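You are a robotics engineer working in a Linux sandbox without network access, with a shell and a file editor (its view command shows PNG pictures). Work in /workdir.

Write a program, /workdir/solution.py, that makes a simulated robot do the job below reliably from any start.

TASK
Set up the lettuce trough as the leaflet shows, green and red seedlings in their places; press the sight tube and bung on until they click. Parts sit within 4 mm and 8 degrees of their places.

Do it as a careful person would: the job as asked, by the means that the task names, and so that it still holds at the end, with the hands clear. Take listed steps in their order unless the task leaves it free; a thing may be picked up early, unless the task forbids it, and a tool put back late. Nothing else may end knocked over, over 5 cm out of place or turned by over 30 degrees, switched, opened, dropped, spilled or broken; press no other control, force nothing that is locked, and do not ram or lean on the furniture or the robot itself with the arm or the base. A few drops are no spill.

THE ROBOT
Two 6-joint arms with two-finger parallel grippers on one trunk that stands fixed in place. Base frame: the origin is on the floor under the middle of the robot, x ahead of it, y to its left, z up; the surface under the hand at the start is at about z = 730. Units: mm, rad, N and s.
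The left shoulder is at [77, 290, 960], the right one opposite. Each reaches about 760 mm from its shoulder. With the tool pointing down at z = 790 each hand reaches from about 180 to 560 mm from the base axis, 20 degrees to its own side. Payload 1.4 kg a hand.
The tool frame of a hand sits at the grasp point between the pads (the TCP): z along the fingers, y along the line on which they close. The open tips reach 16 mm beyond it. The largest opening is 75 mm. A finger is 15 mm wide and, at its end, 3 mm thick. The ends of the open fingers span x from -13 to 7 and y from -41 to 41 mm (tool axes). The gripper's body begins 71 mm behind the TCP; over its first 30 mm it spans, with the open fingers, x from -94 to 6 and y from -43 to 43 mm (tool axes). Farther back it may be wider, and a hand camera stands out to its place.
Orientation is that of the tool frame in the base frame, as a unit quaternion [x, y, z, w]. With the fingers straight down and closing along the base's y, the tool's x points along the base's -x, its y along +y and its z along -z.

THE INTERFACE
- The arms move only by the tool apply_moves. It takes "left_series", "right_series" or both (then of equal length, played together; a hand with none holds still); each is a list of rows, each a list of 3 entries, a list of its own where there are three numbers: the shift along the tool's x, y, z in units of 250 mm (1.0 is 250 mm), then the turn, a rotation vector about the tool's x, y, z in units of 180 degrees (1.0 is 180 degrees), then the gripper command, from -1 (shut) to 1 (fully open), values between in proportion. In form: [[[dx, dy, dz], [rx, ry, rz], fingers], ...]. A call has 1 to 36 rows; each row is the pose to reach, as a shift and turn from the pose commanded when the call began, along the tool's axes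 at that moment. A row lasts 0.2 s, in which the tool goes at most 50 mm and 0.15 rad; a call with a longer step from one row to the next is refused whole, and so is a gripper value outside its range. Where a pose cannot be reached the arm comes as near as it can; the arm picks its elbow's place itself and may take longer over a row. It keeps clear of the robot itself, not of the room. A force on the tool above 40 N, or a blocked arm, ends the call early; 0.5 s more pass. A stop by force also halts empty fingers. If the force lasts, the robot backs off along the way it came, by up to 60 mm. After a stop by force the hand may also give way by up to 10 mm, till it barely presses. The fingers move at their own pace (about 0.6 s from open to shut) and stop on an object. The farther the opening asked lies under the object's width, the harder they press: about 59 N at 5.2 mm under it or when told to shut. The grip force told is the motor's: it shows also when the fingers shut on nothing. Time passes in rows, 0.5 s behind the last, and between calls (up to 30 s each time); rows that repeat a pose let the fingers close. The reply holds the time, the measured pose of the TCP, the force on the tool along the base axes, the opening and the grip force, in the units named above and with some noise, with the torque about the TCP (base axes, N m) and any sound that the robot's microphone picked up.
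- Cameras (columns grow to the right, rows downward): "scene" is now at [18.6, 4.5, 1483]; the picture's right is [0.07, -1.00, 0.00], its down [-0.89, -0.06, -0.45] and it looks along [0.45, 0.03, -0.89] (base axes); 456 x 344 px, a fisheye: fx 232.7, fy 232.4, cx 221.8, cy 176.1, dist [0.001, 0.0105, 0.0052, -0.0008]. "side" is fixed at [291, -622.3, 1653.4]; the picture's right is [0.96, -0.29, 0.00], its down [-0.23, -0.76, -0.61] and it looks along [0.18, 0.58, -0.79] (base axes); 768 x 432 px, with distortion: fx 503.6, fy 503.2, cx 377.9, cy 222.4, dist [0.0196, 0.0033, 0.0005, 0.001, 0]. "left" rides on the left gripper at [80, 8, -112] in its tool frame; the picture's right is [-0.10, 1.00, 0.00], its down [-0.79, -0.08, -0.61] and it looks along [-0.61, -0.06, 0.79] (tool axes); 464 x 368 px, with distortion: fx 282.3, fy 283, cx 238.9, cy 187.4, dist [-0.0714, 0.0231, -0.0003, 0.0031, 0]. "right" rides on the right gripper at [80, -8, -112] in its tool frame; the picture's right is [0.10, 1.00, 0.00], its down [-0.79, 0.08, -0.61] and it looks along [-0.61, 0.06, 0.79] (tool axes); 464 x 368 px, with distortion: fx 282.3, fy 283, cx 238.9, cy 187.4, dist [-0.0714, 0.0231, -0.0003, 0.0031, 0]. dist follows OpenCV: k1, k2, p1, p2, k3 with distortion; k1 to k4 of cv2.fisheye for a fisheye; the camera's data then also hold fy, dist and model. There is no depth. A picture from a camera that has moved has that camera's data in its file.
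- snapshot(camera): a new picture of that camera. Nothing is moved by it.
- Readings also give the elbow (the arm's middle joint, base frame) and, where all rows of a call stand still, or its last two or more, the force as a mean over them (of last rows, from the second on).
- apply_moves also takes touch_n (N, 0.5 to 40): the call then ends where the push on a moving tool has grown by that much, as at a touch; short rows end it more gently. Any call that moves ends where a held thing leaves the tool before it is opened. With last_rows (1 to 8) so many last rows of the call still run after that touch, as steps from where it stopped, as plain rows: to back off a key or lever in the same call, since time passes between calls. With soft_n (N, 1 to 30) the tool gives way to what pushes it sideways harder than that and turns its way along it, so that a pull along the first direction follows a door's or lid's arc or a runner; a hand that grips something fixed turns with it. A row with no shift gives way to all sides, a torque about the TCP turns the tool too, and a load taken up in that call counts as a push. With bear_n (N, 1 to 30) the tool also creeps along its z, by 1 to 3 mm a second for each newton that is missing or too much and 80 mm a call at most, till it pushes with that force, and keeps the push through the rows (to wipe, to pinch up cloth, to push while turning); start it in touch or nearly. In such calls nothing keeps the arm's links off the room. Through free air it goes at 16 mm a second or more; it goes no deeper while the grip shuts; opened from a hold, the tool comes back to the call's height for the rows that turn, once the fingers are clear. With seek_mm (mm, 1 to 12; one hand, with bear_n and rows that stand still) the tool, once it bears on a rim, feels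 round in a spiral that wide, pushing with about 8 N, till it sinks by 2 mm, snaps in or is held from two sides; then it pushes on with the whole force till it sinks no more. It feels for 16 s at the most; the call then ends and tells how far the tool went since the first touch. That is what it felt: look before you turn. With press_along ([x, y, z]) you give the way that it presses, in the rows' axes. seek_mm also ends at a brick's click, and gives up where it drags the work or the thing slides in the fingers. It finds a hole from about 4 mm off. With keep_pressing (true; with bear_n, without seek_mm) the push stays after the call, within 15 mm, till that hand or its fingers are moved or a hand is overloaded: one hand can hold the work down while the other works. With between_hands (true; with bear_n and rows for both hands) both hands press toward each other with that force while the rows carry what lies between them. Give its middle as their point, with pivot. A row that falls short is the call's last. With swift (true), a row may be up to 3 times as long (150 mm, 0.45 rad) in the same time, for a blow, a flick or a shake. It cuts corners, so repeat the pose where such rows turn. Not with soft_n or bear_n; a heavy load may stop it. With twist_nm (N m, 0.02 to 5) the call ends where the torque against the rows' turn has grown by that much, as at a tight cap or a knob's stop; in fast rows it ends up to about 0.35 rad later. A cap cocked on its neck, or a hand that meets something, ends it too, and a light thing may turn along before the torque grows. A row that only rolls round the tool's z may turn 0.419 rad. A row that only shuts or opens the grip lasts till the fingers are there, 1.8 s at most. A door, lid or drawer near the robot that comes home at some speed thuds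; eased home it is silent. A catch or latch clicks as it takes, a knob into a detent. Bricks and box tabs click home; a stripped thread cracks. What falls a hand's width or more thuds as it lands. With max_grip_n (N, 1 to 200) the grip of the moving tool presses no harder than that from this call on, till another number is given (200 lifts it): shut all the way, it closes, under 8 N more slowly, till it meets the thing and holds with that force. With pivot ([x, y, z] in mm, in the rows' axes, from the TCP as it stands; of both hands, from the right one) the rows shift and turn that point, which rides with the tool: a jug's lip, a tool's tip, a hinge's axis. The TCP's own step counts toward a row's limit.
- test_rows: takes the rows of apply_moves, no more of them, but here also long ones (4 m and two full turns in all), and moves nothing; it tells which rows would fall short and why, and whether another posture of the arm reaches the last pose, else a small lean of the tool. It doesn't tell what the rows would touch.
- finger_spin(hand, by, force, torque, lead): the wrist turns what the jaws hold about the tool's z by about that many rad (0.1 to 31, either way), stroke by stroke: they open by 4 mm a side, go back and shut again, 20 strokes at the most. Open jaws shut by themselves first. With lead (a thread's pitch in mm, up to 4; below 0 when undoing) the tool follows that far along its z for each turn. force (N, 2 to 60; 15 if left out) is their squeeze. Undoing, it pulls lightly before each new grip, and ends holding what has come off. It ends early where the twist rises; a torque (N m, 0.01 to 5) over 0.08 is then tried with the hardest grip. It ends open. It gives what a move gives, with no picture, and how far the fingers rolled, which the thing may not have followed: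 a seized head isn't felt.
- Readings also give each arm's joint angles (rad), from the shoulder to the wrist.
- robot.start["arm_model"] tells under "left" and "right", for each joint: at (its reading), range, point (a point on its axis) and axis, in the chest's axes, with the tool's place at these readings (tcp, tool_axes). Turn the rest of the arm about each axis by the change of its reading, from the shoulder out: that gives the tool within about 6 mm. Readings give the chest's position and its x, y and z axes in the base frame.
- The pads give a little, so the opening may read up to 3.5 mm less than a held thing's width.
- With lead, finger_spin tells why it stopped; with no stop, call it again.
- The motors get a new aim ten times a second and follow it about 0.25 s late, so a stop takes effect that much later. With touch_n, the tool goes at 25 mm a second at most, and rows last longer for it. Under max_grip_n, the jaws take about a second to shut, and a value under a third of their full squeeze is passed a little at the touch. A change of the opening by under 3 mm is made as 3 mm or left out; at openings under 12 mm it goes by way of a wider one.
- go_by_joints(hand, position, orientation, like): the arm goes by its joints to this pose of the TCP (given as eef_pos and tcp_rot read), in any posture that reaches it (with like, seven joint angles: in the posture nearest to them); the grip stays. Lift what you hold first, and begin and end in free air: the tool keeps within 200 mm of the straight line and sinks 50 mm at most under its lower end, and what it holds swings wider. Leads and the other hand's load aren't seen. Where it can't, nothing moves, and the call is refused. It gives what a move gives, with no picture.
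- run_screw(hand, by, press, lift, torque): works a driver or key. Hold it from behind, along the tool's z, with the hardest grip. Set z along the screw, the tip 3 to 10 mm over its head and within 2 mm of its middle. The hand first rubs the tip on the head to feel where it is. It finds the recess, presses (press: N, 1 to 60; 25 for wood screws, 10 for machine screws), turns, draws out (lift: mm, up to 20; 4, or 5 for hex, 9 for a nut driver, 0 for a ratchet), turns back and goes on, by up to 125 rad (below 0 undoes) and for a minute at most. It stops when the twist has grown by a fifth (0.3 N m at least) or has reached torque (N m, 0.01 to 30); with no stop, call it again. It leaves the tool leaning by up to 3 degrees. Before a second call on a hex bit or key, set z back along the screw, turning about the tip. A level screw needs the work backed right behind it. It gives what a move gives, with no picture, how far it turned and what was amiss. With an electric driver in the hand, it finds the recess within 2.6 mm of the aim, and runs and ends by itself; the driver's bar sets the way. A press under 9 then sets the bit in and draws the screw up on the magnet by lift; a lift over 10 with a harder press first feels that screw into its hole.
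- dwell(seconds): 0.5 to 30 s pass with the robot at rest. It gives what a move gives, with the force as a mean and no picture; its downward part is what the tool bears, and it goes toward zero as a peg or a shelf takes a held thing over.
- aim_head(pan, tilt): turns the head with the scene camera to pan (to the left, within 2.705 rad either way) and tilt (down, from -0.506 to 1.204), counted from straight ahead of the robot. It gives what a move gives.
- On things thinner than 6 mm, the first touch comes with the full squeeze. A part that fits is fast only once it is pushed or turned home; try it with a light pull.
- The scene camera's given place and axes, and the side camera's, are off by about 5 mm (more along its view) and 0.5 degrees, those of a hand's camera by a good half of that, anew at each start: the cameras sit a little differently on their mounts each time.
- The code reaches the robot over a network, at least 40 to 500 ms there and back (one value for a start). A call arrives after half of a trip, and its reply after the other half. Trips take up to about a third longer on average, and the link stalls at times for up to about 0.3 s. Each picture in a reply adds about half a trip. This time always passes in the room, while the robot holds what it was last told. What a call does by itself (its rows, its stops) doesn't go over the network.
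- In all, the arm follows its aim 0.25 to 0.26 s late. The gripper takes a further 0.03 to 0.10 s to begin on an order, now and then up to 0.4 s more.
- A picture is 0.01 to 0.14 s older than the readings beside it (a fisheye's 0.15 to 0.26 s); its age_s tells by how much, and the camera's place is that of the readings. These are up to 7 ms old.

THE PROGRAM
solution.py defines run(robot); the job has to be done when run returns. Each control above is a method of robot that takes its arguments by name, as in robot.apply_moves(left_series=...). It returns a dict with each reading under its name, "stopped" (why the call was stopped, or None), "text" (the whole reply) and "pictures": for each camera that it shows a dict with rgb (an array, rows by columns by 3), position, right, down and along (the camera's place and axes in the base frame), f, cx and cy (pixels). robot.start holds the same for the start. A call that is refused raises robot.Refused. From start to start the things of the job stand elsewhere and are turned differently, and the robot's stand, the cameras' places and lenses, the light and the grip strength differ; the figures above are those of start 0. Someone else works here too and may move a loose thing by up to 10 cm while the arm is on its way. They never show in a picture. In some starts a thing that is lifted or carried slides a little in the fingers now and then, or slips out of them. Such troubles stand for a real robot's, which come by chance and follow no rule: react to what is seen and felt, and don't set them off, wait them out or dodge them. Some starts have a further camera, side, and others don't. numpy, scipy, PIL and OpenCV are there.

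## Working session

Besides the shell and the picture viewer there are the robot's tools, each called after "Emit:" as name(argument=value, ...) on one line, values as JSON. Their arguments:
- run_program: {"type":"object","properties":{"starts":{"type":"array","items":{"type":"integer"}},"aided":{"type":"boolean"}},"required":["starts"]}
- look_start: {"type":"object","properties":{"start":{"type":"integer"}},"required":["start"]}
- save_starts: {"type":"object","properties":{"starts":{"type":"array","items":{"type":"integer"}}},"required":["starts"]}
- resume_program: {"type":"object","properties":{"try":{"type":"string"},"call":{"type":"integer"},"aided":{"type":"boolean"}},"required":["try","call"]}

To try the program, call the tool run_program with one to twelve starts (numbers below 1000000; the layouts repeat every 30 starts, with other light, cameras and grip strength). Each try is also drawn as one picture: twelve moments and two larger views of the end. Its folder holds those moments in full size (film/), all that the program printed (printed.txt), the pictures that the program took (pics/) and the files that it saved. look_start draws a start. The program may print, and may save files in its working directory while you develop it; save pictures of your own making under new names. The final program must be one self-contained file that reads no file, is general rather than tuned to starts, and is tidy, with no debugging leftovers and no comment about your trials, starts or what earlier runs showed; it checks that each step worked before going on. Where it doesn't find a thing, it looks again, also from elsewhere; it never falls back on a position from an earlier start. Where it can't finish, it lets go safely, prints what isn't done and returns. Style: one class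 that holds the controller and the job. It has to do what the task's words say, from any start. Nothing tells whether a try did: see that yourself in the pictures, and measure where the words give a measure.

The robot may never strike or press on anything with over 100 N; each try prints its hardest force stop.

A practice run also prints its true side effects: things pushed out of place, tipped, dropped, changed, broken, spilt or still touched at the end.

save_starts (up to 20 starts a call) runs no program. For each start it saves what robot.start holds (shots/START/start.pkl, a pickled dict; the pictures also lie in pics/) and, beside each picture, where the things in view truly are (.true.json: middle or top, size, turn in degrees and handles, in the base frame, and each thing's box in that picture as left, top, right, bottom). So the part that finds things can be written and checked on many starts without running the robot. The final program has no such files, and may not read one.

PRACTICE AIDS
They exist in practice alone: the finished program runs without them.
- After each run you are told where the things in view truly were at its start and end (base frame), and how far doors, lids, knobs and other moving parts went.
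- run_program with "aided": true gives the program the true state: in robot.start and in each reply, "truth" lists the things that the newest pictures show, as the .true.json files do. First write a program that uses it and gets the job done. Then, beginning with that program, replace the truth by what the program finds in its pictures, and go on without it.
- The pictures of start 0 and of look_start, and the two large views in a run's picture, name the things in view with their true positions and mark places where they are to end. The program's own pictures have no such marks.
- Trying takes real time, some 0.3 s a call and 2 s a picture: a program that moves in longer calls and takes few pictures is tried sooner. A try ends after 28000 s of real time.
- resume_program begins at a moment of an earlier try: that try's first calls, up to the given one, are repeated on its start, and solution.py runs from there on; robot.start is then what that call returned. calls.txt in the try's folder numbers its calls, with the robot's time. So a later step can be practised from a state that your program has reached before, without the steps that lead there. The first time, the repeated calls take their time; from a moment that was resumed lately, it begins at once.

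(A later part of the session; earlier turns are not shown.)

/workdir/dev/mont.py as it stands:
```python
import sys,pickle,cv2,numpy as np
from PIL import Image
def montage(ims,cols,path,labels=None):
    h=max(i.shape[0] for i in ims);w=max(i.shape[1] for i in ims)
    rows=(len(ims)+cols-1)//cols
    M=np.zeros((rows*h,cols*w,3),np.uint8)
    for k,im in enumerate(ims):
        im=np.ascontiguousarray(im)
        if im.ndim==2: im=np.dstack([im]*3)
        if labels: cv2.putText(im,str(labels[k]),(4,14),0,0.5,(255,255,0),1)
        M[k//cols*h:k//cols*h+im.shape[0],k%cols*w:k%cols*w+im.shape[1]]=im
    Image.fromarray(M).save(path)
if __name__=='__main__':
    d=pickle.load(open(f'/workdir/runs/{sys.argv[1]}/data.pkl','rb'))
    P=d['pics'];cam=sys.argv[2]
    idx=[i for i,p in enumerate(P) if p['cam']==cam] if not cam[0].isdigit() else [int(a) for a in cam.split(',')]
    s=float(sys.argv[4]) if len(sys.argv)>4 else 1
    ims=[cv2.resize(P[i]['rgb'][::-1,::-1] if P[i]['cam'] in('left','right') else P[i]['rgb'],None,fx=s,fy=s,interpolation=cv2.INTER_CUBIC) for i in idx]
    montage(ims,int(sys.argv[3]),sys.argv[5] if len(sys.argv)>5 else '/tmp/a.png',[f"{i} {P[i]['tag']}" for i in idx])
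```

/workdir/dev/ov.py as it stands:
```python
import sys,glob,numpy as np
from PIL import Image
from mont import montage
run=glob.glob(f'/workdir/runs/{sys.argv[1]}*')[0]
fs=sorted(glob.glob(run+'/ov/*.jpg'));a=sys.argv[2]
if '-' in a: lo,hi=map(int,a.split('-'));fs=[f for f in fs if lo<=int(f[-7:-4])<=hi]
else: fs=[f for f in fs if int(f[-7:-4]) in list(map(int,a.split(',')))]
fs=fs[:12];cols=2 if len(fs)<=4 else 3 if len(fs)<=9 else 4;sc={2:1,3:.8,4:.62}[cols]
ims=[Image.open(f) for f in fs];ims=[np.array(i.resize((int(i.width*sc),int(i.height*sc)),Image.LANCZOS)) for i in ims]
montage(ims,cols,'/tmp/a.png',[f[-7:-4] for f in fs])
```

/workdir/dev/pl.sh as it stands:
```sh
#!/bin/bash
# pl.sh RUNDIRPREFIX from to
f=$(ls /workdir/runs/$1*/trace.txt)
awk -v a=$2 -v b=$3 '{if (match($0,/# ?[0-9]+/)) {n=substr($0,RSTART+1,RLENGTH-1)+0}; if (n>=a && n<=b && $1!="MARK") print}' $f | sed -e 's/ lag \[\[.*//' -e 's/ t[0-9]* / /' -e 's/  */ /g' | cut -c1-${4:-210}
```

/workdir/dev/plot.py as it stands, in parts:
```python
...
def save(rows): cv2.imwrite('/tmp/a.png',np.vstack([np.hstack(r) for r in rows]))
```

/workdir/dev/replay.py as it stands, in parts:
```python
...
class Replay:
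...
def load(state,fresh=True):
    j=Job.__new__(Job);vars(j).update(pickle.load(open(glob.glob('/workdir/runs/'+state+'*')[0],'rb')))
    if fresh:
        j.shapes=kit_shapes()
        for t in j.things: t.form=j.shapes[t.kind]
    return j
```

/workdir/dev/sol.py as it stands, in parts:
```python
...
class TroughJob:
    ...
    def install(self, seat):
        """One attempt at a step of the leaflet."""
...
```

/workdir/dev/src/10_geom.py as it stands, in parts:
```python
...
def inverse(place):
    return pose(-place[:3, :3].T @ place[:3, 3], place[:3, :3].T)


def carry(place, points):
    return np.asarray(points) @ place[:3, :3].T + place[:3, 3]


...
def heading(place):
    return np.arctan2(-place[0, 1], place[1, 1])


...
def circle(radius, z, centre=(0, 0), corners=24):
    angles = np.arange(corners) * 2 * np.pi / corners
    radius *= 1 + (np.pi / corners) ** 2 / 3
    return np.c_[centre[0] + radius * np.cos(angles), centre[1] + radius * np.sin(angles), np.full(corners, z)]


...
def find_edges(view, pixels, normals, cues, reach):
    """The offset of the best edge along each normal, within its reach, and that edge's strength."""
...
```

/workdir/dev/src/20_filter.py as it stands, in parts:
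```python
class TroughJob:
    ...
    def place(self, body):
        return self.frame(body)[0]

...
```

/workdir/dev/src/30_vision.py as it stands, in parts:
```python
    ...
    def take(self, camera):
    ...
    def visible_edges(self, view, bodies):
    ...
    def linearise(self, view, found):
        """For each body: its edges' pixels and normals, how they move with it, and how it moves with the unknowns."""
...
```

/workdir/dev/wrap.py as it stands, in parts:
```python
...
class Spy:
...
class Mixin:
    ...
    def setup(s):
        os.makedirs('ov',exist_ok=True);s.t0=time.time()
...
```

```bash
cd /workdir/dev; ./pl.sh 040_start12 44 66 260; python3 ov.py 040_start9 250,252,254,258,260,264
```

```text
#44 travel left [485. 42.1 867. ] off [2.1 0.1 1.1] w 69.8
#45 look right jump [0.8 0.5 0.1] 0.2 trou82:0.61 floa15:0.07 lid151:0.98 fing37:0.81 fing69:0.93 | lid true [ 1. -1. 118.] tilt 1 err [0.9 0.5 0.3] lean 0.5
#46 look left jump [ 1.7 -0. 1.1] 0.2 floa20:0.45 lid172:0.98 | lid true [ 1. -1. 118.] tilt 1 err [1.7 0.3 0.6] lean 0.4
#46 misfit lid [ 2.8 -0.7 40.6] lean 0.4 yaw 0.2
#47 settle left off [1.1 0.3 1. ] ang 0.4
#48 look right jump [0.9 0.4 0.2] 0.2 floa13:0.08 trou80:0.62 lid156:0.99 fing37:0.81 fing68:0.93 | lid true [ 0. -1. 113.] tilt 1 err [0.8 0.3 0. ] lean 0.4
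#49 look left jump [ 0.9 -0.1 0.5] 0.1 floa18:0.33 lid171:0.99 | lid true [ 0. -1. 113.] tilt 1 err [ 1.6 -0. 0.3] lean 0.3
#49 misfit lid [ 1.6 -1.1 35.3] lean 0.3 yaw -0.1
#50 slide left off [ 0.7 -0.9 2.3] F [0.7, -0.8, -1.7] w 69.8
#51 look right jump [ 0.6 0.4 -0.2] 0.2 trou73:0.62 floa4:0.00 lid193:0.97 fing36:0.75 fing69:0.93 | lid true [ 1. -1. 80.] tilt 0 err [-0. 0.4 0.7] lean 0.3
#52 look left jump [1. 0.2 0.5] 0.1 floa6:0.00 lid167:0.99 | lid true [ 1. -1. 80.] tilt 0 err [0.9 0.4 1. ] lean 0.2
#52 misfit lid [ 2. -0.6 3. ] lean 0.2 yaw 0.0
#53 rubbed
#54 look right jump [ 0.6 0.3 -0.1] 0.2 trou71:0.59 floa6:0.00 lid195:0.98 fing36:0.78 fing69:0.93 | lid true [ 0. 0. 78.] tilt 0 err [-0.8 0.6 0. ] lean 0.2
#55 look left jump [1.3 0.4 0.1] 0.0 floa7:0.00 lid167:1.00 | lid true [ 0. 0. 78.] tilt 0 err [0.4 0.9 0.2] lean 0.2
#55 misfit lid [0.4 0.9 0.2] lean 0.2 yaw 0.0
#56 fingers (75.0, 200) w 74.9 f 0.1
#57 slide left off [-0.2 0.5 -1.9] F [-0.5, 0.1, -0.2] w 74.9
#58 look right jump [ 0.9 0.3 -0.1] 0.1 trou71:0.62 floa6:0.00 cup4:0.75 fing37:0.92 fing69:0.93 | lid true [ 0. 0. 77.] tilt 0 err [-0.3 0.5 1.1] lean 0.1
#59 look left jump [ 0.7 -0.7 0.6] 0.3 floa7:0.00 fing65:0.95 fing65:1.00 | lid true [ 0. 0. 77.] tilt 0 err [-0.2 0.5 1.2] lean 0.1
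#59 misfit lid [-0.2 0.5 0.2] lean 0.1 yaw -0.0
#59 ==== END 1 OK
#59 ==== STEP 2 cup None [ 44. -48. -23.]
#59 PLAN cup [469.4 276.9 738.4] yaw 21 tilt 32 room 15 real 156
#60 travel right [ 260. -450. 978.4] off [-0.9 2.4 -0.7] w 74.9
#61 travel left [466.8 275.9 818.3] off [-2. -0.8 -3. ] w 74.9
#62 look left jump [ 1.1 -0.7 -0.4] 0.2 trou40:0.33 cup10:0.70 fing42:0.95 fing65:0.94 | cup true [-24. 235. 22.] tilt 0 err [ 1.9 -0.4 0.5] lean 0.0
#63 settle left off [-2.5 0.5 -2.5] ang 0.7
#64 look left jump [ 0.8 -0.3 -0.1] 0.1 mat18:0.22 fing30:1.00 fing65:0.91 trou42:0.67 | cup true [-24. 235. 22.] tilt 0 err [11.1 -2.2 0.5] lean 0.0
#65 fingers (0, 10) w 47.2 f 8.1
#66 slide left off [-0.4 -0.1 0.5] F [0.7, -0.4, -0.6] w 47.2
```

View /tmp/a.png

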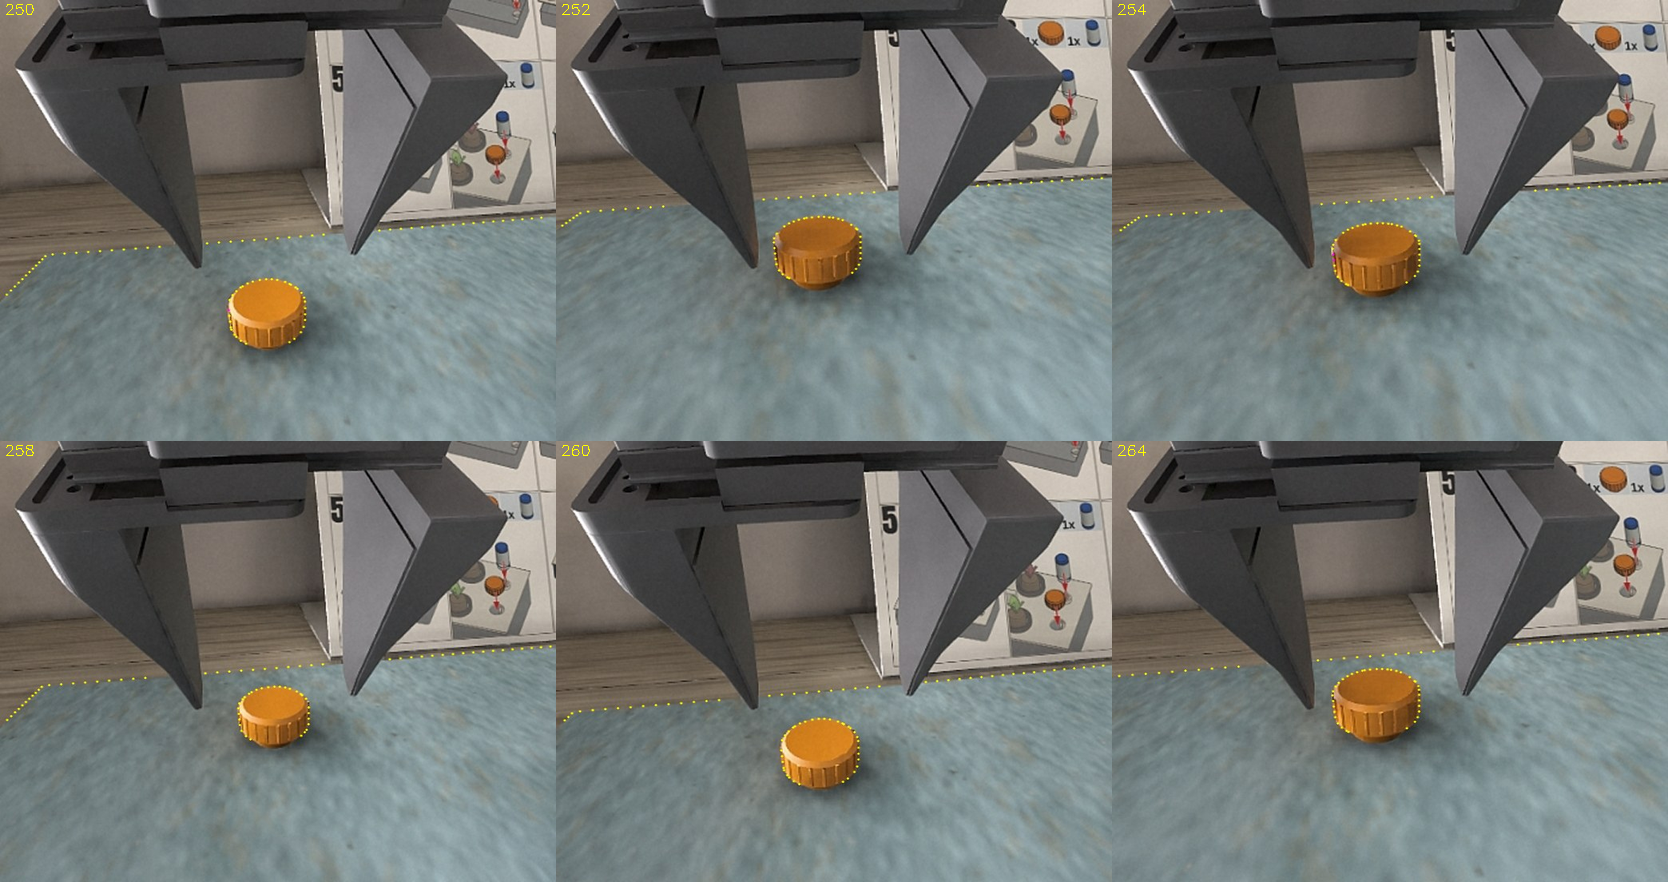

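```bash
cd /workdir/dev; for d in ../runs/040_start*; do echo $d; awk '/STEP 14/{f=1} /STEP 15/{f=0} f' $d/trace.txt | grep -E "PLAN|settle|fingers|slide|TEXT|misfit" | sed -e 's/ lag \[\[.*//' -e 's/ t[0-9]* / /' -e 's/  */ /g' | cut -c1-110 | head -14; done; python3 ov.py 040_start12 29,32,38,42,43,45
```

```text
../runs/040_start1
#262 PLAN bung [645.5 308.6 741. ] yaw 1 tilt 26 room 17 real 598
#266 settle left off [-0.5 0.1 3.7] ang 0.6
#268 settle left off [ 0.1 -0.4 0.7] ang 0.3
#270 fingers (0, 200) w 35.0 f 51.8
#271 slide left off [-3. 1.4 -4.6] F [-2.0, 0.0, -1.0] w 35.0
#274 misfit bung [-0.4 -0.5 31.5] lean 0.1 
#275 settle left off [-0.9 0. -0. ] ang 0.1
#276 misfit bung [-0.6 -0.1 14.7] lean 0.1 
#277 slide left off [-0.1 0.3 2.2] F [-3.1, 3.8, -0.3] w 35.0
#278 misfit bung [ 0.7 -1.4 3.7] lean 0.3 
 # 281 TEXT ['heard: snap']
#283 fingers (49.0, 200) w 48.8 f 0.0
#284 slide left off [-3.2 -0. -1.9] F [-0.4, -0.4, -0.3] w 48.8
#285 misfit bung [ 0.1 -0.2 0.1] lean 0.2 
../runs/040_start12
#237 PLAN bung [648.2 313.5 738.4] yaw 1 tilt 29 room 17 real 546
#241 settle left off [-2.3 -4.5 -2. ] ang 0.9
#243 settle left off [-2.3 -3.7 -2.8] ang 0.6
#245 settle left off [-2. -3.5 -3.2] ang 0.5
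#247 settle left off [-2.8 -4. -5.1] ang 0.8
#249 settle left off [-1.9 -2.7 -3.6] ang 0.7
#251 settle left off [-2. -3.2 -1.1] ang 0.6
#253 fingers (0, 200) w 35.1 f 53.2
#254 slide left off [-5. -1.7 -9.7] F [0.0, 0.3, -0.5] w 35.1
#257 misfit bung [-4.3 -2.8 27.1] lean 0.4 
#258 settle left off [-0.2 -4.2 1.7] ang 0.5
#259 misfit bung [-2.9 -3.5 15.8] lean 0.5 
#260 settle left off [ 0.2 -3.4 1.2] ang 0.5
#261 misfit bung [-2.3 -3.4 15.5] lean 0.4 
../runs/040_start13
#251 PLAN bung [634.3 314.3 743. ] yaw 1 tilt 23 room 17 real 554
#255 settle left off [-2.2 -2.7 -0.3] ang 0.4
#257 fingers (0, 200) w 34.4 f 56.8
#258 slide left off [-4.8 -2. -7.2] F [3.9, 1.1, -0.7] w 34.4
#261 misfit bung [-6.3 -2.3 22.7] lean 1.0 
#262 settle left off [-0. -5.5 2.5] ang 0.8
#263 misfit bung [-3.5 -4.5 17.4] lean 0.7 
#264 settle left off [-0.7 -3.7 1.2] ang 0.5
#265 misfit bung [-3.5 -3.1 15.9] lean 0.5 
#266 settle left off [-1.4 -3.1 0.2] ang 0.5
#267 misfit bung [-2.8 -1.2 14.5] lean 0.5 
#268 settle left off [-1. -2.8 2. ] ang 0.4
#269 misfit bung [-2.6 -1.5 16.7] lean 0.4 
#270 settle left off [-1.3 -3.3 1. ] ang 0.4
../runs/040_start2
#256 PLAN bung [655.5 307.4 739.6] yaw 1 tilt 26 room 17 real 599
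#260 settle left off [ 1.4 -0.2 2.7] ang 0.3
#262 settle left off [ 1.5 -1.7 3.5] ang 0.5
#264 settle left off [-0.7 -0.7 1.8] ang 0.0
#266 fingers (0, 200) w 34.4 f 59.0
#267 slide left off [-2.1 0.2 -3.7] F [2.1, -1.1, 0.5] w 34.4
#270 misfit bung [ 2.4 0.7 28.8] lean 0.2 
#271 settle left off [0.3 1.4 1.8] ang 0.5
#272 misfit bung [ 2.2 -0.1 16.4] lean 0.5 
#273 settle left off [0.4 0.2 1.8] ang 0.2
#274 misfit bung [ 1. -1. 16.4] lean 0.0 
#275 slide left off [ 0.5 -0.4 0.6] F [-0.6, 0.7, 0.8] w 34.4
#276 misfit bung [ 1.1 -1.2 0.5] lean 0.1 
 # 280 TEXT ['heard: snap', 'stopped in row 4 (left hand): the arm was blocked; the commanded pose is now the 
../runs/040_start3
#253 PLAN bung [659.8 310. 739.7] yaw 1 tilt 29 room 17 real 554
#257 settle left off [-3.2 -1.4 -5.5] ang 0.7
#259 settle left off [-5.7 -1. -8.6] ang 1.2
#261 settle left off [-3.3 -1.7 -4. ] ang 0.7
#263 settle left off [-2.8 -1. -4.3] ang 0.6
#265 settle left off [-2.4 -1.1 -3.3] ang 0.6
#267 settle left off [-2.3 -1.5 -3.1] ang 0.5
#269 settle left off [-1.5 -1.1 -2.5] ang 0.4
#271 fingers (0, 200) w 34.5 f 52.2
#272 slide left off [ -4.3 -0.1 -11.5] F [1.6, -0.1, -1.2] w 34.5
#275 misfit bung [-3.4 -0.8 29.6] lean 0.9 
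#276 settle left off [-1. -2.6 2. ] ang 0.7
#277 misfit bung [-1.5 -1.8 16.2] lean 0.7 
#278 settle left off [-1.2 -2.7 1.4] ang 1.0
../runs/040_start5
#251 PLAN bung [637.1 305.5 738.1] yaw 1 tilt 26 room 17 real 557
#255 settle left off [-0.3 -0.2 0.5] ang 0.2
#257 fingers (0, 200) w 34.5 f 57.6
#258 slide left off [-2.6 -0.7 -4.3] F [1.3, 0.3, -0.4] w 34.5
#261 misfit bung [-4.6 -0.5 32.6] lean 0.7 
#262 settle left off [ 0.2 -1.5 4.1] ang 0.4
#263 misfit bung [-1.2 -2.1 18.7] lean 0.3 
#264 settle left off [-1.4 -1.7 2.6] ang 0.4
#265 misfit bung [-1.7 -1.4 18.1] lean 0.5 
#266 slide left off [-0.9 -0.9 2.1] F [-0.4, 0.4, 0.1] w 34.5
#267 misfit bung [-0.6 -0.4 2.2] lean 0.1 
 # 271 TEXT ['heard: snap', 'stopped in row 4 (left hand): the arm was blocked; the commanded pose is now the 
#272 fingers (48.5, 200) w 48.5 f 0.0
#273 slide left off [ -5.2 -1. -12.3] F [0.8, -0.5, -1.2] w 48.5
../runs/040_start6
#260 PLAN bung [651.2 312.1 741.6] yaw 1 tilt 26 room 17 real 583
#264 settle left off [-3.8 -5. -3. ] ang 0.7
#266 settle left off [-4.3 -5.1 -3.6] ang 0.8
#268 settle left off [-3.9 -4.7 -3.3] ang 0.8
#270 settle left off [-3.4 -4.9 -2.9] ang 0.7
#272 settle left off [-3.3 -4.7 -3.2] ang 0.7
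#274 settle left off [-2.4 -4.5 -3.6] ang 0.6
#276 settle left off [-3.3 -3.9 -3.3] ang 0.6
#278 fingers (0, 200) w 34.5 f 50.0
#279 slide left off [-3.9 -1.7 -7.2] F [0.8, 0.0, -1.1] w 34.9
#282 misfit bung [-5.5 -2.7 28.8] lean 1.1 
#283 settle left off [ 0.3 -4.5 2.4] ang 0.6
#284 misfit bung [-2.5 -4.1 16.8] lean 0.8 
#285 settle left off [-0.2 -4.1 2.1] ang 0.7
../runs/040_start9
#247 PLAN bung [635.2 306.7 739.8] yaw 1 tilt 29 room 17 real 592
#251 settle left off [-2.9 -3.5 -4.5] ang 0.7
#253 settle left off [-1.6 -2.1 -1.8] ang 0.5
#255 fingers (0, 200) w 0.0 f 44.8
#256 fingers (60,) w 59.5 f 0.1
#256 PLAN bung [635.3 306.6 739.8] yaw 1 tilt 29 room 17 real 609
#258 PLAN bung [653.7 301.4 739.8] yaw 0 tilt 29 room 17 real 612
#261 settle left off [-1.4 -3.7 -0.4] ang 0.5
#263 settle left off [-0.7 -2.9 0.1] ang 0.3
#265 fingers (0, 200) w 0.0 f 44.1
#266 fingers (60,) w 59.8 f 0.1
#266 PLAN bung [654.5 301.6 739.8] yaw 0 tilt 29 room 17 real 626
#268 PLAN bung [673.5 288.5 739.8] yaw -1 tilt 35 room 16 real 630
#271 settle left off [-4.1 -3.6 -5.7] ang 0.7
```

View /tmp/a.png

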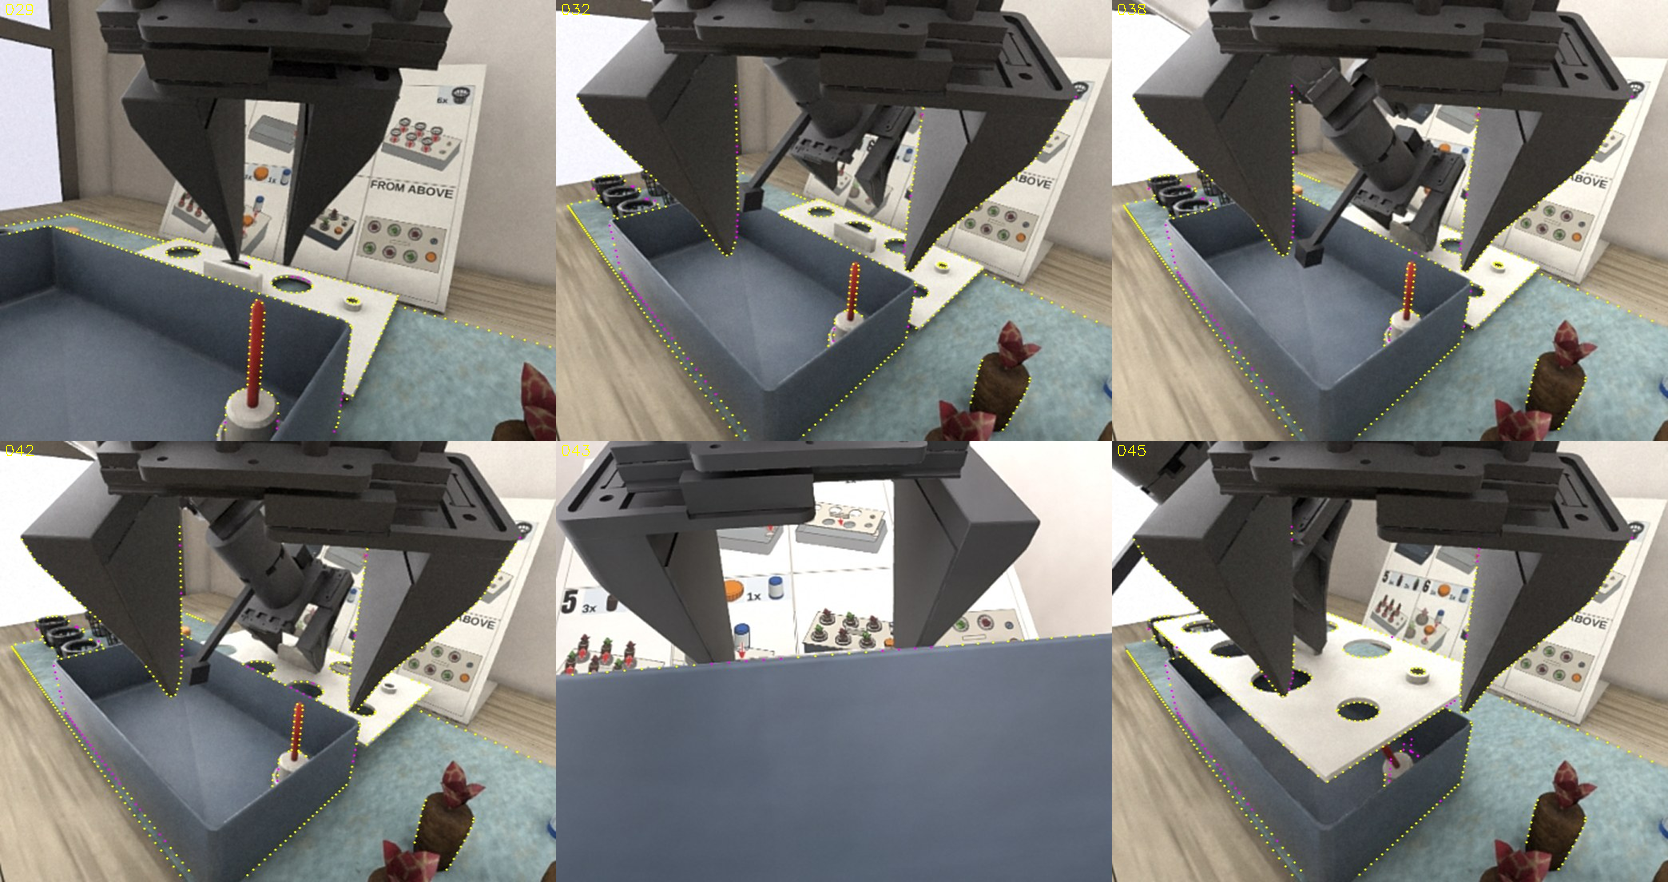

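```bash
cd /workdir/dev; cat replay.py; cat > /tmp/t1.py <<'E'
import sys;sys.path.insert(0,'/workdir/dev')
import pickle,glob,numpy as np
from sol import *
np.set_printoptions(precision=1,suppress=True,linewidth=200)
L=pickle.load(open(glob.glob('/workdir/runs/040_start12/log.pkl')[0],'rb'))['log']
for n in range(40,47):
    name,kw,r=L[n-1]
    print(n,name,r.get('left_eef_pos'),[(t['name'][:8],t['centre'],t['tilt']) for t in (r.get('truth') or []) if t['name'] in('level float','trough lid','lettuce trough')] if not isinstance(r.get('truth'),dict) else [(t['name'][:8],t['centre'],t['tilt']) for t in r['truth']['things'] if t['name'] in('level float','trough lid','lettuce trough')])
name,kw,r=L[43]
p=L[40][2];R=Rotation.from_quat(p['left_tcp_rot']).as_matrix()
for row in kw['left_series']: print(R@np.array(row[0])*250,np.array(row[1])*180)
E
python3 /tmp/t1.py
```

```text
import glob,pickle,sys
from wrap import *
class Replay:
    class Refused(Exception): pass
    def __init__(s,n):
        s.dir=glob.glob(f'/workdir/runs/{n}*')[0];d=pickle.load(open(s.dir+'/log.pkl','rb'));s.start=d['start'];s.log=d['log'];s.k=0
    def __getattr__(s,name):
        def g(**kw):
            n,k,r=s.log[s.k];s.k+=1
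            assert n==name,(n,name,s.k);return r
        return g

def load(state,fresh=True):
    j=Job.__new__(Job);vars(j).update(pickle.load(open(glob.glob('/workdir/runs/'+state+'*')[0],'rb')))
    if fresh:
        j.shapes=kit_shapes()
        for t in j.things: t.form=j.shapes[t.kind]
    return j
40 apply_moves [653.9, 45.2, 766.2] [('lettuce ', [484.0, 43.0, 773.0], 0), ('level fl', [515.0, -74.0, 787.0], 0), ('trough l', [658.0, 45.0, 755.0], 0)]
41 apply_moves [654.0, 44.9, 794.8] [('lettuce ', [484.0, 43.0, 773.0], 0), ('level fl', [515.0, -74.0, 787.0], 0), ('trough l', [657.0, 45.0, 783.0], 0)]
42 snapshot None [('lettuce ', [484.0, 43.0, 773.0], 0), ('level fl', [515.0, -74.0, 787.0], 0), ('trough l', [657.0, 45.0, 783.0], 0)]
43 snapshot None [('lettuce ', [484.0, 43.0, 773.0], 0), ('level fl', [515.0, -74.0, 787.0], 0), ('trough l', [657.0, 45.0, 783.0], 0)]
44 apply_moves [481.4, 44.5, 866.9] [('lettuce ', [484.0, 43.0, 773.0], 0), ('level fl', [496.0, -75.0, 786.0], 31), ('trough l', [485.0, 42.0, 857.0], 1)]
45 snapshot None [('lettuce ', [484.0, 43.0, 773.0], 0), ('level fl', [496.0, -75.0, 786.0], 31), ('trough l', [485.0, 42.0, 857.0], 1)]
46 snapshot None [('lettuce ', [484.0, 43.0, 773.0], 0), ('level fl', [496.0, -75.0, 786.0], 31), ('trough l', [485.0, 42.0, 857.0], 1)]
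[ 4.9 -2.3 36.8] [ 0.6 -1.2 -0.5]
[ 4.8 -2.  56.9] [ 0.6 -1.2 -0.5]
[ 4.7 -1.7 77. ] [ 0.5 -1.2 -0.5]
[ 1.1  0.2 96.9] [ 0.5 -1.2 -0.5]
[ 1.1  0.2 96.9] [ 0.5 -1.2 -0.5]
[-1.2 -5.2 90.1] [ 0.3 -1.5 -0.9]
[-16.5  -5.2  89.7] [ 0.3 -1.5 -1. ]
[-40.   -5.2  89.4] [ 0.3 -1.4 -1. ]
[-68.9  -5.1  89.1] [ 0.3 -1.4 -1.1]
[-99.7  -5.   88.9] [ 0.2 -1.3 -1.1]
[-128.6   -4.8   88.8] [ 0.2 -1.2 -1.2]
[-152.2   -4.7   88.9] [ 0.2 -1.1 -1.2]
[-167.6   -4.6   88.9] [ 0.2 -1.1 -1.3]
[-173.    -4.5   88.9] [ 0.2 -1.1 -1.3]
[-173.    -4.5   88.9] [ 0.2 -1.1 -1.3]
[-177.6   -1.6   59.4] [-1.   1.   0.1]
[-177.6   -1.6   59.4] [-1.   1.   0.1]
[-177.6   -1.6   59.4] [-1.   1.   0.1]
[-172.8   -2.1   73.3] [-0.2  0.4 -0.2]
```

```bash
cd /workdir/dev; nproc; free -g | head -2; cat > /tmp/t2.py <<'E'
import sys;sys.path.insert(0,'/workdir/dev')
from replay import *
run,st=sys.argv[1],sys.argv[2]
j=load(run+'/'+st,False);R=Replay(run+'');R.dir='/workdir/runs/'+run;d=pickle.load(open(R.dir+'/log.pkl','rb'));R.start=d['start'];R.log=d['log'];R.k=j.calls
spy=Spy(R,[]);spy.n=j.calls;j.robot=spy
os.makedirs('/tmp/w',exist_ok=True);os.chdir('/tmp/w');j.setup()
class Stop(Exception):pass
def grip(arm,part):
    th=j.focus
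    print('bung in hand',(inverse(j.place(arm))@j.place(th))[:3,3],'tip in bung',rot([0,0,-heading(j.place(arm))])@(carry(j.place(arm),FINGERTIP)-j.place(th)[:3,3]),'cam err',j.state[arm.camera.slots]*[1,1,1,1e3,1e3,1e3])
    spy.n-=1;R.k-=1;v=j.take(arm.camera)
    found=j.visible_edges(v,[th]+arm.fingers);parts=j.linearise(v,found)
    im=cv2.resize(v.picture['rgb'],None,fx=4,fy=4,interpolation=cv2.INTER_CUBIC)
    for p in parts:
        m,s=find_edges(v,p.pixels,p.normals,p.edges.cues,np.full(len(p.pixels),3.))
        print(p.body.kind,np.round(m[s>.03],1))
        for u in p.pixels: cv2.circle(im,tuple((((u+.5)*4-.5)*16).astype(int)),24,(255,255,0),-1,cv2.LINE_AA,4)
    Image.fromarray(im[::-1,::-1][500:1100,500:1400]).save('/tmp/w/%s.png'%run)
    for k in (R.k-2,R.k): print(R.log[k][2]['left_eef_pos'],R.log[k][2]['left_gripper_width'])
    raise Stop
j.grip=grip
try: j.install(j.seats[14])
except Stop: pass
E
for r in 040_start9 040_start5 040_start6 040_start2; do s=$(basename $(ls ../runs/$r/s14* | head -1)); python3 /tmp/t2.py $r $s | grep -v -E "^#|MARK" > /tmp/$r.txt & done; wait; cat /tmp/040_start{9,5,6,2}.txt; python3 -c "
from PIL import Image
im=Image.new('RGB',(1800,1200))
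for k,r in enumerate((9,5,6,2)): im.paste(Image.open('/tmp/w/040_start%d.png'%r),(900*(k%2),600*(k//2)))
im.save('/tmp/a.png')"
```

```text
2
               total        used        free      shared  buff/cache   available
Mem:               3           0           3           0           0           3
bung in hand [ 9.8  2.8 23.5] tip in bung [-0.8 -2.7  9.3] cam err [ 0.7 -0.4  2.1 -1.6 -0.6 -1.3]
bung [-0.1 -1.1  0.3  0.2  0.   0.1 -0.7 -0.1 -0.5  0.1  0.4  0.6  0.5  0.4  0.4  1.2  1.3  1.4  1.2  0.1  0.2  0.7  0.2  0.1  0.2  0.3  0.3  0.3  0.1  0.2  0.2  0.2  0.1  0.1  0.   0.2]
finger [-0.1 -0.1  0.   0.1  0.1  0.2  0.4  0.3  0.4  0.4  0.5  0.6  0.9  0.9  0.9  1.   1.   1.   0.8  0.7  0.6  0.8  0.8  0.9  1.1  1.   0.7  1.   0.7 -0.5 -0.  -0.3 -0.2 -0.2 -0.1 -0.1 -0.1 -0.  -0.
 -0.4 -0.6 -0.6 -0.6 -0.5 -0.6 -0.6 -0.4 -0.5 -0.5 -0.4 -0.4 -0.4 -0.6 -0.5 -0.6 -0.5 -0.8 -0.   0.6 -0.2  2.4  2.6  2.9  2.9  2.9  2.9  2.9  2.9  1.3]
finger [-2.  -2.8 -2.  -1.4 -0.6  0.1  1.3  2.4 -2.7 -3.2  1.1  2.8  0.6  1.4 -0.2  0.3  0.3  1.2  1.6  1.9  2.2  2.5  3.1 -3.1 -3.1 -2.2 -2.1 -1.5 -1.2]
[628.9, 297.0, 766.6] 59.8
[632.3, 297.0, 774.2] 0.0
bung in hand [11.5 -0.3 25.8] tip in bung [ 0.2  0.2 12.1] cam err [-2.2 -2.4  1.6 -1.6 -1.4 -9.7]
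bung [ 0.1  0.1 -0.3  0.4  0.3 -0.1 -0.1  0.2 -0.2  0.9  0.9  1.1 -0.   0.4  0.2  0.5  0.7  0.5  0.4 -0.2 -0.1 -0.5  0.1  0.2 -0.1 -0.1  0.1  0.1  0.1  0.   0.2  0.1  0.1  0.2  0.1  0.2]
finger [ 0.7  2.6  1.9  0.9 -0.  -0.8 -1.4 -2.8 -0. ]
finger [-1.   0.3  1.6  0.1 -0.3 -0.2 -0.1 -0.3 -0.2 -0.3 -0.2 -0.1 -0.1 -0.1 -0.2  0.2 -0.2 -0.   0.1  0.  -0.   0.  -0.  -0.1 -0.7 -1.4 -1.5 -1.5 -1.4 -1.3 -1.4 -1.3  0.5  2.3  0.4 -2.3]
[629.2, 306.4, 767.0] 58.8
[629.2, 306.9, 767.2] 34.5
bung in hand [ 7.2  4.7 23.2] tip in bung [-2.4 -4.7  7.9] cam err [-2.7 -0.2  1.  -1.6  0.8 -1.2]
bung [-0.1 -0.2 -0.1  0.2  0.1  0.1  0.1 -0.1 -0.2  0.1  0.4  0.5  0.5  0.6  0.2  0.9  0.7  0.1  0.1 -0.1  0.4 -0.2 -0.2  0.2  0.2  0.1  0.1  0.2  0.2  0.2  0.1  0.1 -0.1 -0.1  0.1]
finger [-0.7 -0.5 -0.6 -0.5 -0.5 -0.5 -0.4 -0.4 -0.2 -0.4 -0.2 -0.1  0.   0.  -0.   0.   0.   0.2  0.1 -0.  -0.   0.   0.2  0.2  0.4  0.2  0.3  0.3 -0.3  0.1  0.1  0.1  0.2  0.1  0.1  0.1  0.1  0.1  0.1
  0.2  0.2  0.1  0.2  0.2  0.1  0.2  0.1  0.2  0.2  0.2  0.   0.3  0.3  0.2  0.2  0.1  0.1 -0.1 -1.4 -1.4 -1.5 -1.6 -1.6 -1.7 -1.7 -1.5 -1.5 -0.1]
finger [ 0.2  0.1  0.  -0.2 -0.2 -0.4 -0.1 -0.  -0.1 -0.2 -0.1 -0.1 -0.1 -0.  -0.4 -0.  -0.  -0.  -0.  -0.1 -0.1 -0.1 -0.  -0.1 -0.1  0.2 -0.   0.   0.1 -0.1  0.   0.   0.  -0.1 -0.3  0.3  0.1  0.   0.2
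  0.1  0.  -0.2 -0.2 -0.1  0.1  0.2  0.1  0.1  1.5  0.  -0.1 -0.1 -0.1 -0.2 -0.3 -0.3 -0.3 -0.5 -0.6 -0.7 -0.1 -0.6 -0.7 -0.5  1.7]
[634.4, 298.2, 767.1] 59.7
[634.6, 298.2, 767.3] 34.5
bung in hand [11.4  0.6 26.5] tip in bung [-0.2 -0.6 12.7] cam err [ 2.2 -2.4  3.1  3.9 -5.4  1.8]
bung [-0.4 -0.1 -0.5 -0.  -0.   0.2  0.1  0.1 -0.8 -0.2  0.3  0.5  0.3 -0.   0.7  1.   1.1  0.  -0.1  0.1 -0.3 -0.6  0.   0.1  0.2  0.1  0.2  0.1  0.1  0.1 -0.  -0.1  0.1  0.1 -0.1  0.1]
finger [-1.3 -1.3 -1.3 -1.2 -1.1 -1.1 -1.  -0.8 -0.9 -0.9 -0.8 -0.8 -0.7 -0.5 -0.4 -0.4 -0.3 -0.3 -0.4 -0.5 -0.6 -0.6 -0.4 -0.5 -0.3 -0.4 -0.4 -0.4 -0.4 -0.3 -0.1  0.3  0.3  0.3  0.4  0.4  0.3  0.5  0.5
  0.2  0.3  0.2  0.2  0.3  0.3  0.3  0.3  0.3  0.4  0.4  0.4  0.4  0.5  0.4  0.5  0.5  0.4  0.4 -0.3 -0.8 -0.8 -1.  -1.1 -1.1 -1.2 -1.4 -1.2 -1.2  0. ]
finger [ 0.7  1.1  0.7  0.9 -0.2 -0.1  0.1  0.1  0.1 -0.   0.   0.   0.1  0.   0.1  0.   0.  -0.2  0.   0.   0.1 -0.   0.   0.   0.   0.1  0.2  0.2  0.2  0.2  0.2  0.3  0.4  0.3  0.2 -0.5 -0.1 -0.1 -0.3
 -0.4 -0.3 -0.5 -0.6 -0.8 -0.8 -0.6 -0.6 -0.5 -0.6 -0.7 -0.6 -0.7 -0.7 -0.6 -0.7 -0.6 -0.4 -0.7 -0.8 -0.8 -0.9 -0.8 -0.8 -0.8 -0.8 -0.9]
[635.2, 315.5, 768.7] 59.9
[635.5, 315.6, 768.8] 34.4
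```

View /tmp/a.png

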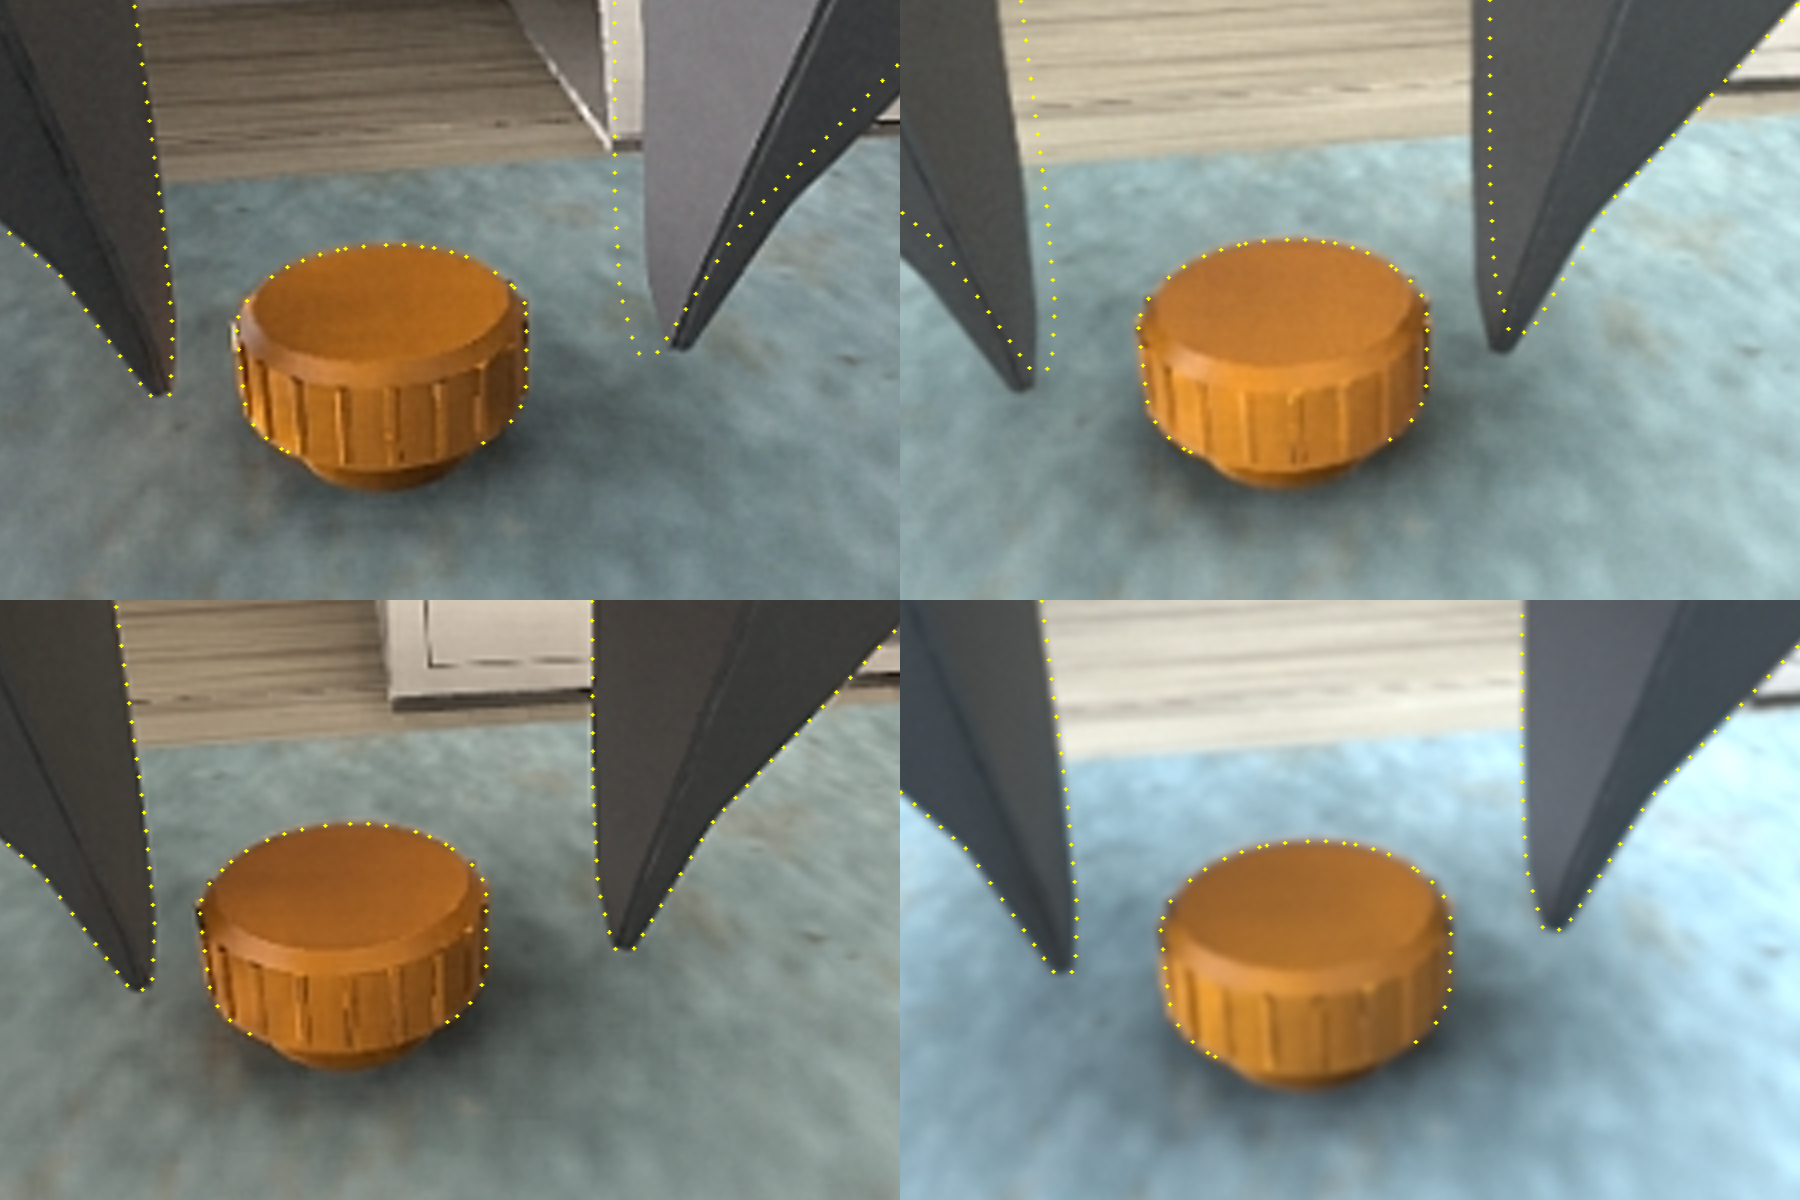

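```bash
cd /workdir/dev; for d in ../runs/040_start*; do echo $(basename $d); for s in left right; do echo "  $s: $(grep "look $s" $d/trace.txt | grep -o -E "fing[0-9]+:[0-9.]+ fing[0-9]+:[0-9.]+" | sed 's/fing//g' | head -8 | tr '\n' '|')"; done; done; grep -m2 "look left" ../runs/040_start9/trace.txt ../runs/040_start5/trace.txt | cut -c1-200
```

```text
040_start1
  left: 46:1.00 57:1.00|67:1.00 64:0.98|68:0.96 64:1.00|68:0.97 64:1.00|68:0.93 64:0.98|6:1.00 4:1.00|68:0.97 64:1.00|38:1.00 64:1.00|
  right: 64:0.95 61:1.00|64:0.95 67:1.00|55:0.80 67:1.00|55:0.71 67:1.00|55:0.76 67:1.00|55:0.87 67:1.00|55:0.84 67:1.00|55:0.84 67:1.00|
040_start12
  left: 48:1.00 63:0.97|65:1.00 65:0.97|65:0.92 65:0.97|65:0.97 65:0.98|65:0.95 65:1.00|42:0.95 65:0.94|30:1.00 65:0.91|49:1.00 56:0.70|
  right: 59:1.00 55:1.00|64:0.98 68:1.00|54:0.83 68:0.93|54:0.83 68:0.93|54:0.83 69:0.93|54:0.93 69:0.96|37:0.81 69:0.93|37:0.81 68:0.93|
040_start13
  left: 44:0.98 62:0.98|66:0.97 64:0.97|66:0.97 64:1.00|66:0.98 64:0.98|66:0.97 64:0.98|66:0.97 64:0.98|32:1.00 64:0.94|31:0.97 64:0.95|
  right: 56:1.00 55:0.98|63:0.98 67:1.00|54:0.89 67:0.73|54:0.83 67:0.73|54:0.85 67:0.73|54:0.87 67:0.82|54:0.94 67:0.81|36:0.81 67:0.87|
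040_start2
  left: 49:1.00 62:0.97|68:0.85 65:1.00|68:0.91 65:0.92|68:0.91 65:0.94|68:0.91 65:0.94|68:0.93 65:0.92|68:0.91 65:0.94|68:0.82 65:0.95|
  right: 63:0.98 57:1.00|63:0.98 67:1.00|53:0.85 67:0.79|53:0.85 67:0.81|54:0.85 67:0.82|54:0.85 67:0.82|54:0.85 67:0.84|54:0.87 67:0.79|
040_start3
  left: 45:1.00 55:0.96|66:0.89 63:1.00|66:0.97 63:0.95|66:0.94 63:0.95|66:0.86 63:1.00|38:1.00 63:0.90|29:1.00 63:0.97|49:1.00 53:0.81|
  right: 65:1.00 58:1.00|65:0.98 68:1.00|55:0.85 68:0.91|55:0.89 68:0.91|55:0.87 68:0.94|55:0.89 68:0.91|37:0.89 68:0.96|38:0.82 68:0.96|
040_start5
  left: 47:0.04 60:0.38|66:0.06 65:0.42|66:0.09 65:0.40|66:0.11 65:0.37|66:0.11 65:0.35|65:0.09 65:0.35|35:0.06 65:0.35|28:0.07 65:0.37|
  right: 60:0.98 51:1.00|63:1.00 66:1.00|54:0.87 66:0.85|54:0.89 67:0.81|54:0.91 67:0.79|54:0.87 67:0.82|54:0.93 67:0.81|54:0.89 67:0.81|
040_start6
  left: 44:1.00 62:0.97|65:0.89 64:1.00|65:0.91 64:1.00|65:0.92 64:0.98|65:0.91 64:0.98|65:0.92 64:0.98|65:0.88 64:0.95|65:0.91 64:1.00|
  right: 62:0.98 56:0.98|62:0.97 65:0.98|52:0.88 65:0.85|52:0.83 65:0.86|52:0.85 65:0.86|52:0.83 65:0.86|52:0.88 65:0.86|52:0.90 65:0.88|
040_start9
  left: 46:0.98 59:0.25|67:0.99 65:0.12|67:0.99 65:0.14|67:0.93 65:0.12|67:0.93 65:0.14|44:0.98 65:0.31|30:0.97 65:0.23|51:0.98 55:0.13|
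  right: 62:1.00 55:0.87|64:1.00 68:0.91|55:0.84 68:0.60|55:0.85 68:0.57|55:0.84 68:0.59|55:0.98 68:0.63|38:0.84 68:0.63|38:0.79 68:0.62|
../runs/040_start9/trace.txt:#6 t18 look left jump [  1.   12.5 -13.5] 2.6 trou47:0.57 fing46:0.98 fing59:0.25 
../runs/040_start9/trace.txt:#10 t30 look left jump [-1.8 -3.  -0.9] 0.2 fing67:0.99 fing65:0.12 trou45:0.60 
../runs/040_start5/trace.txt:#6 t16 look left jump [ 7.7 -3.5 -9. ] 1.1 fing47:0.04 fing60:0.38 
../runs/040_start5/trace.txt:#10 t28 look left jump [ 0.3 -0.4  2.4] 0.2 trou45:0.64 fing66:0.06 fing65:0.42 
```

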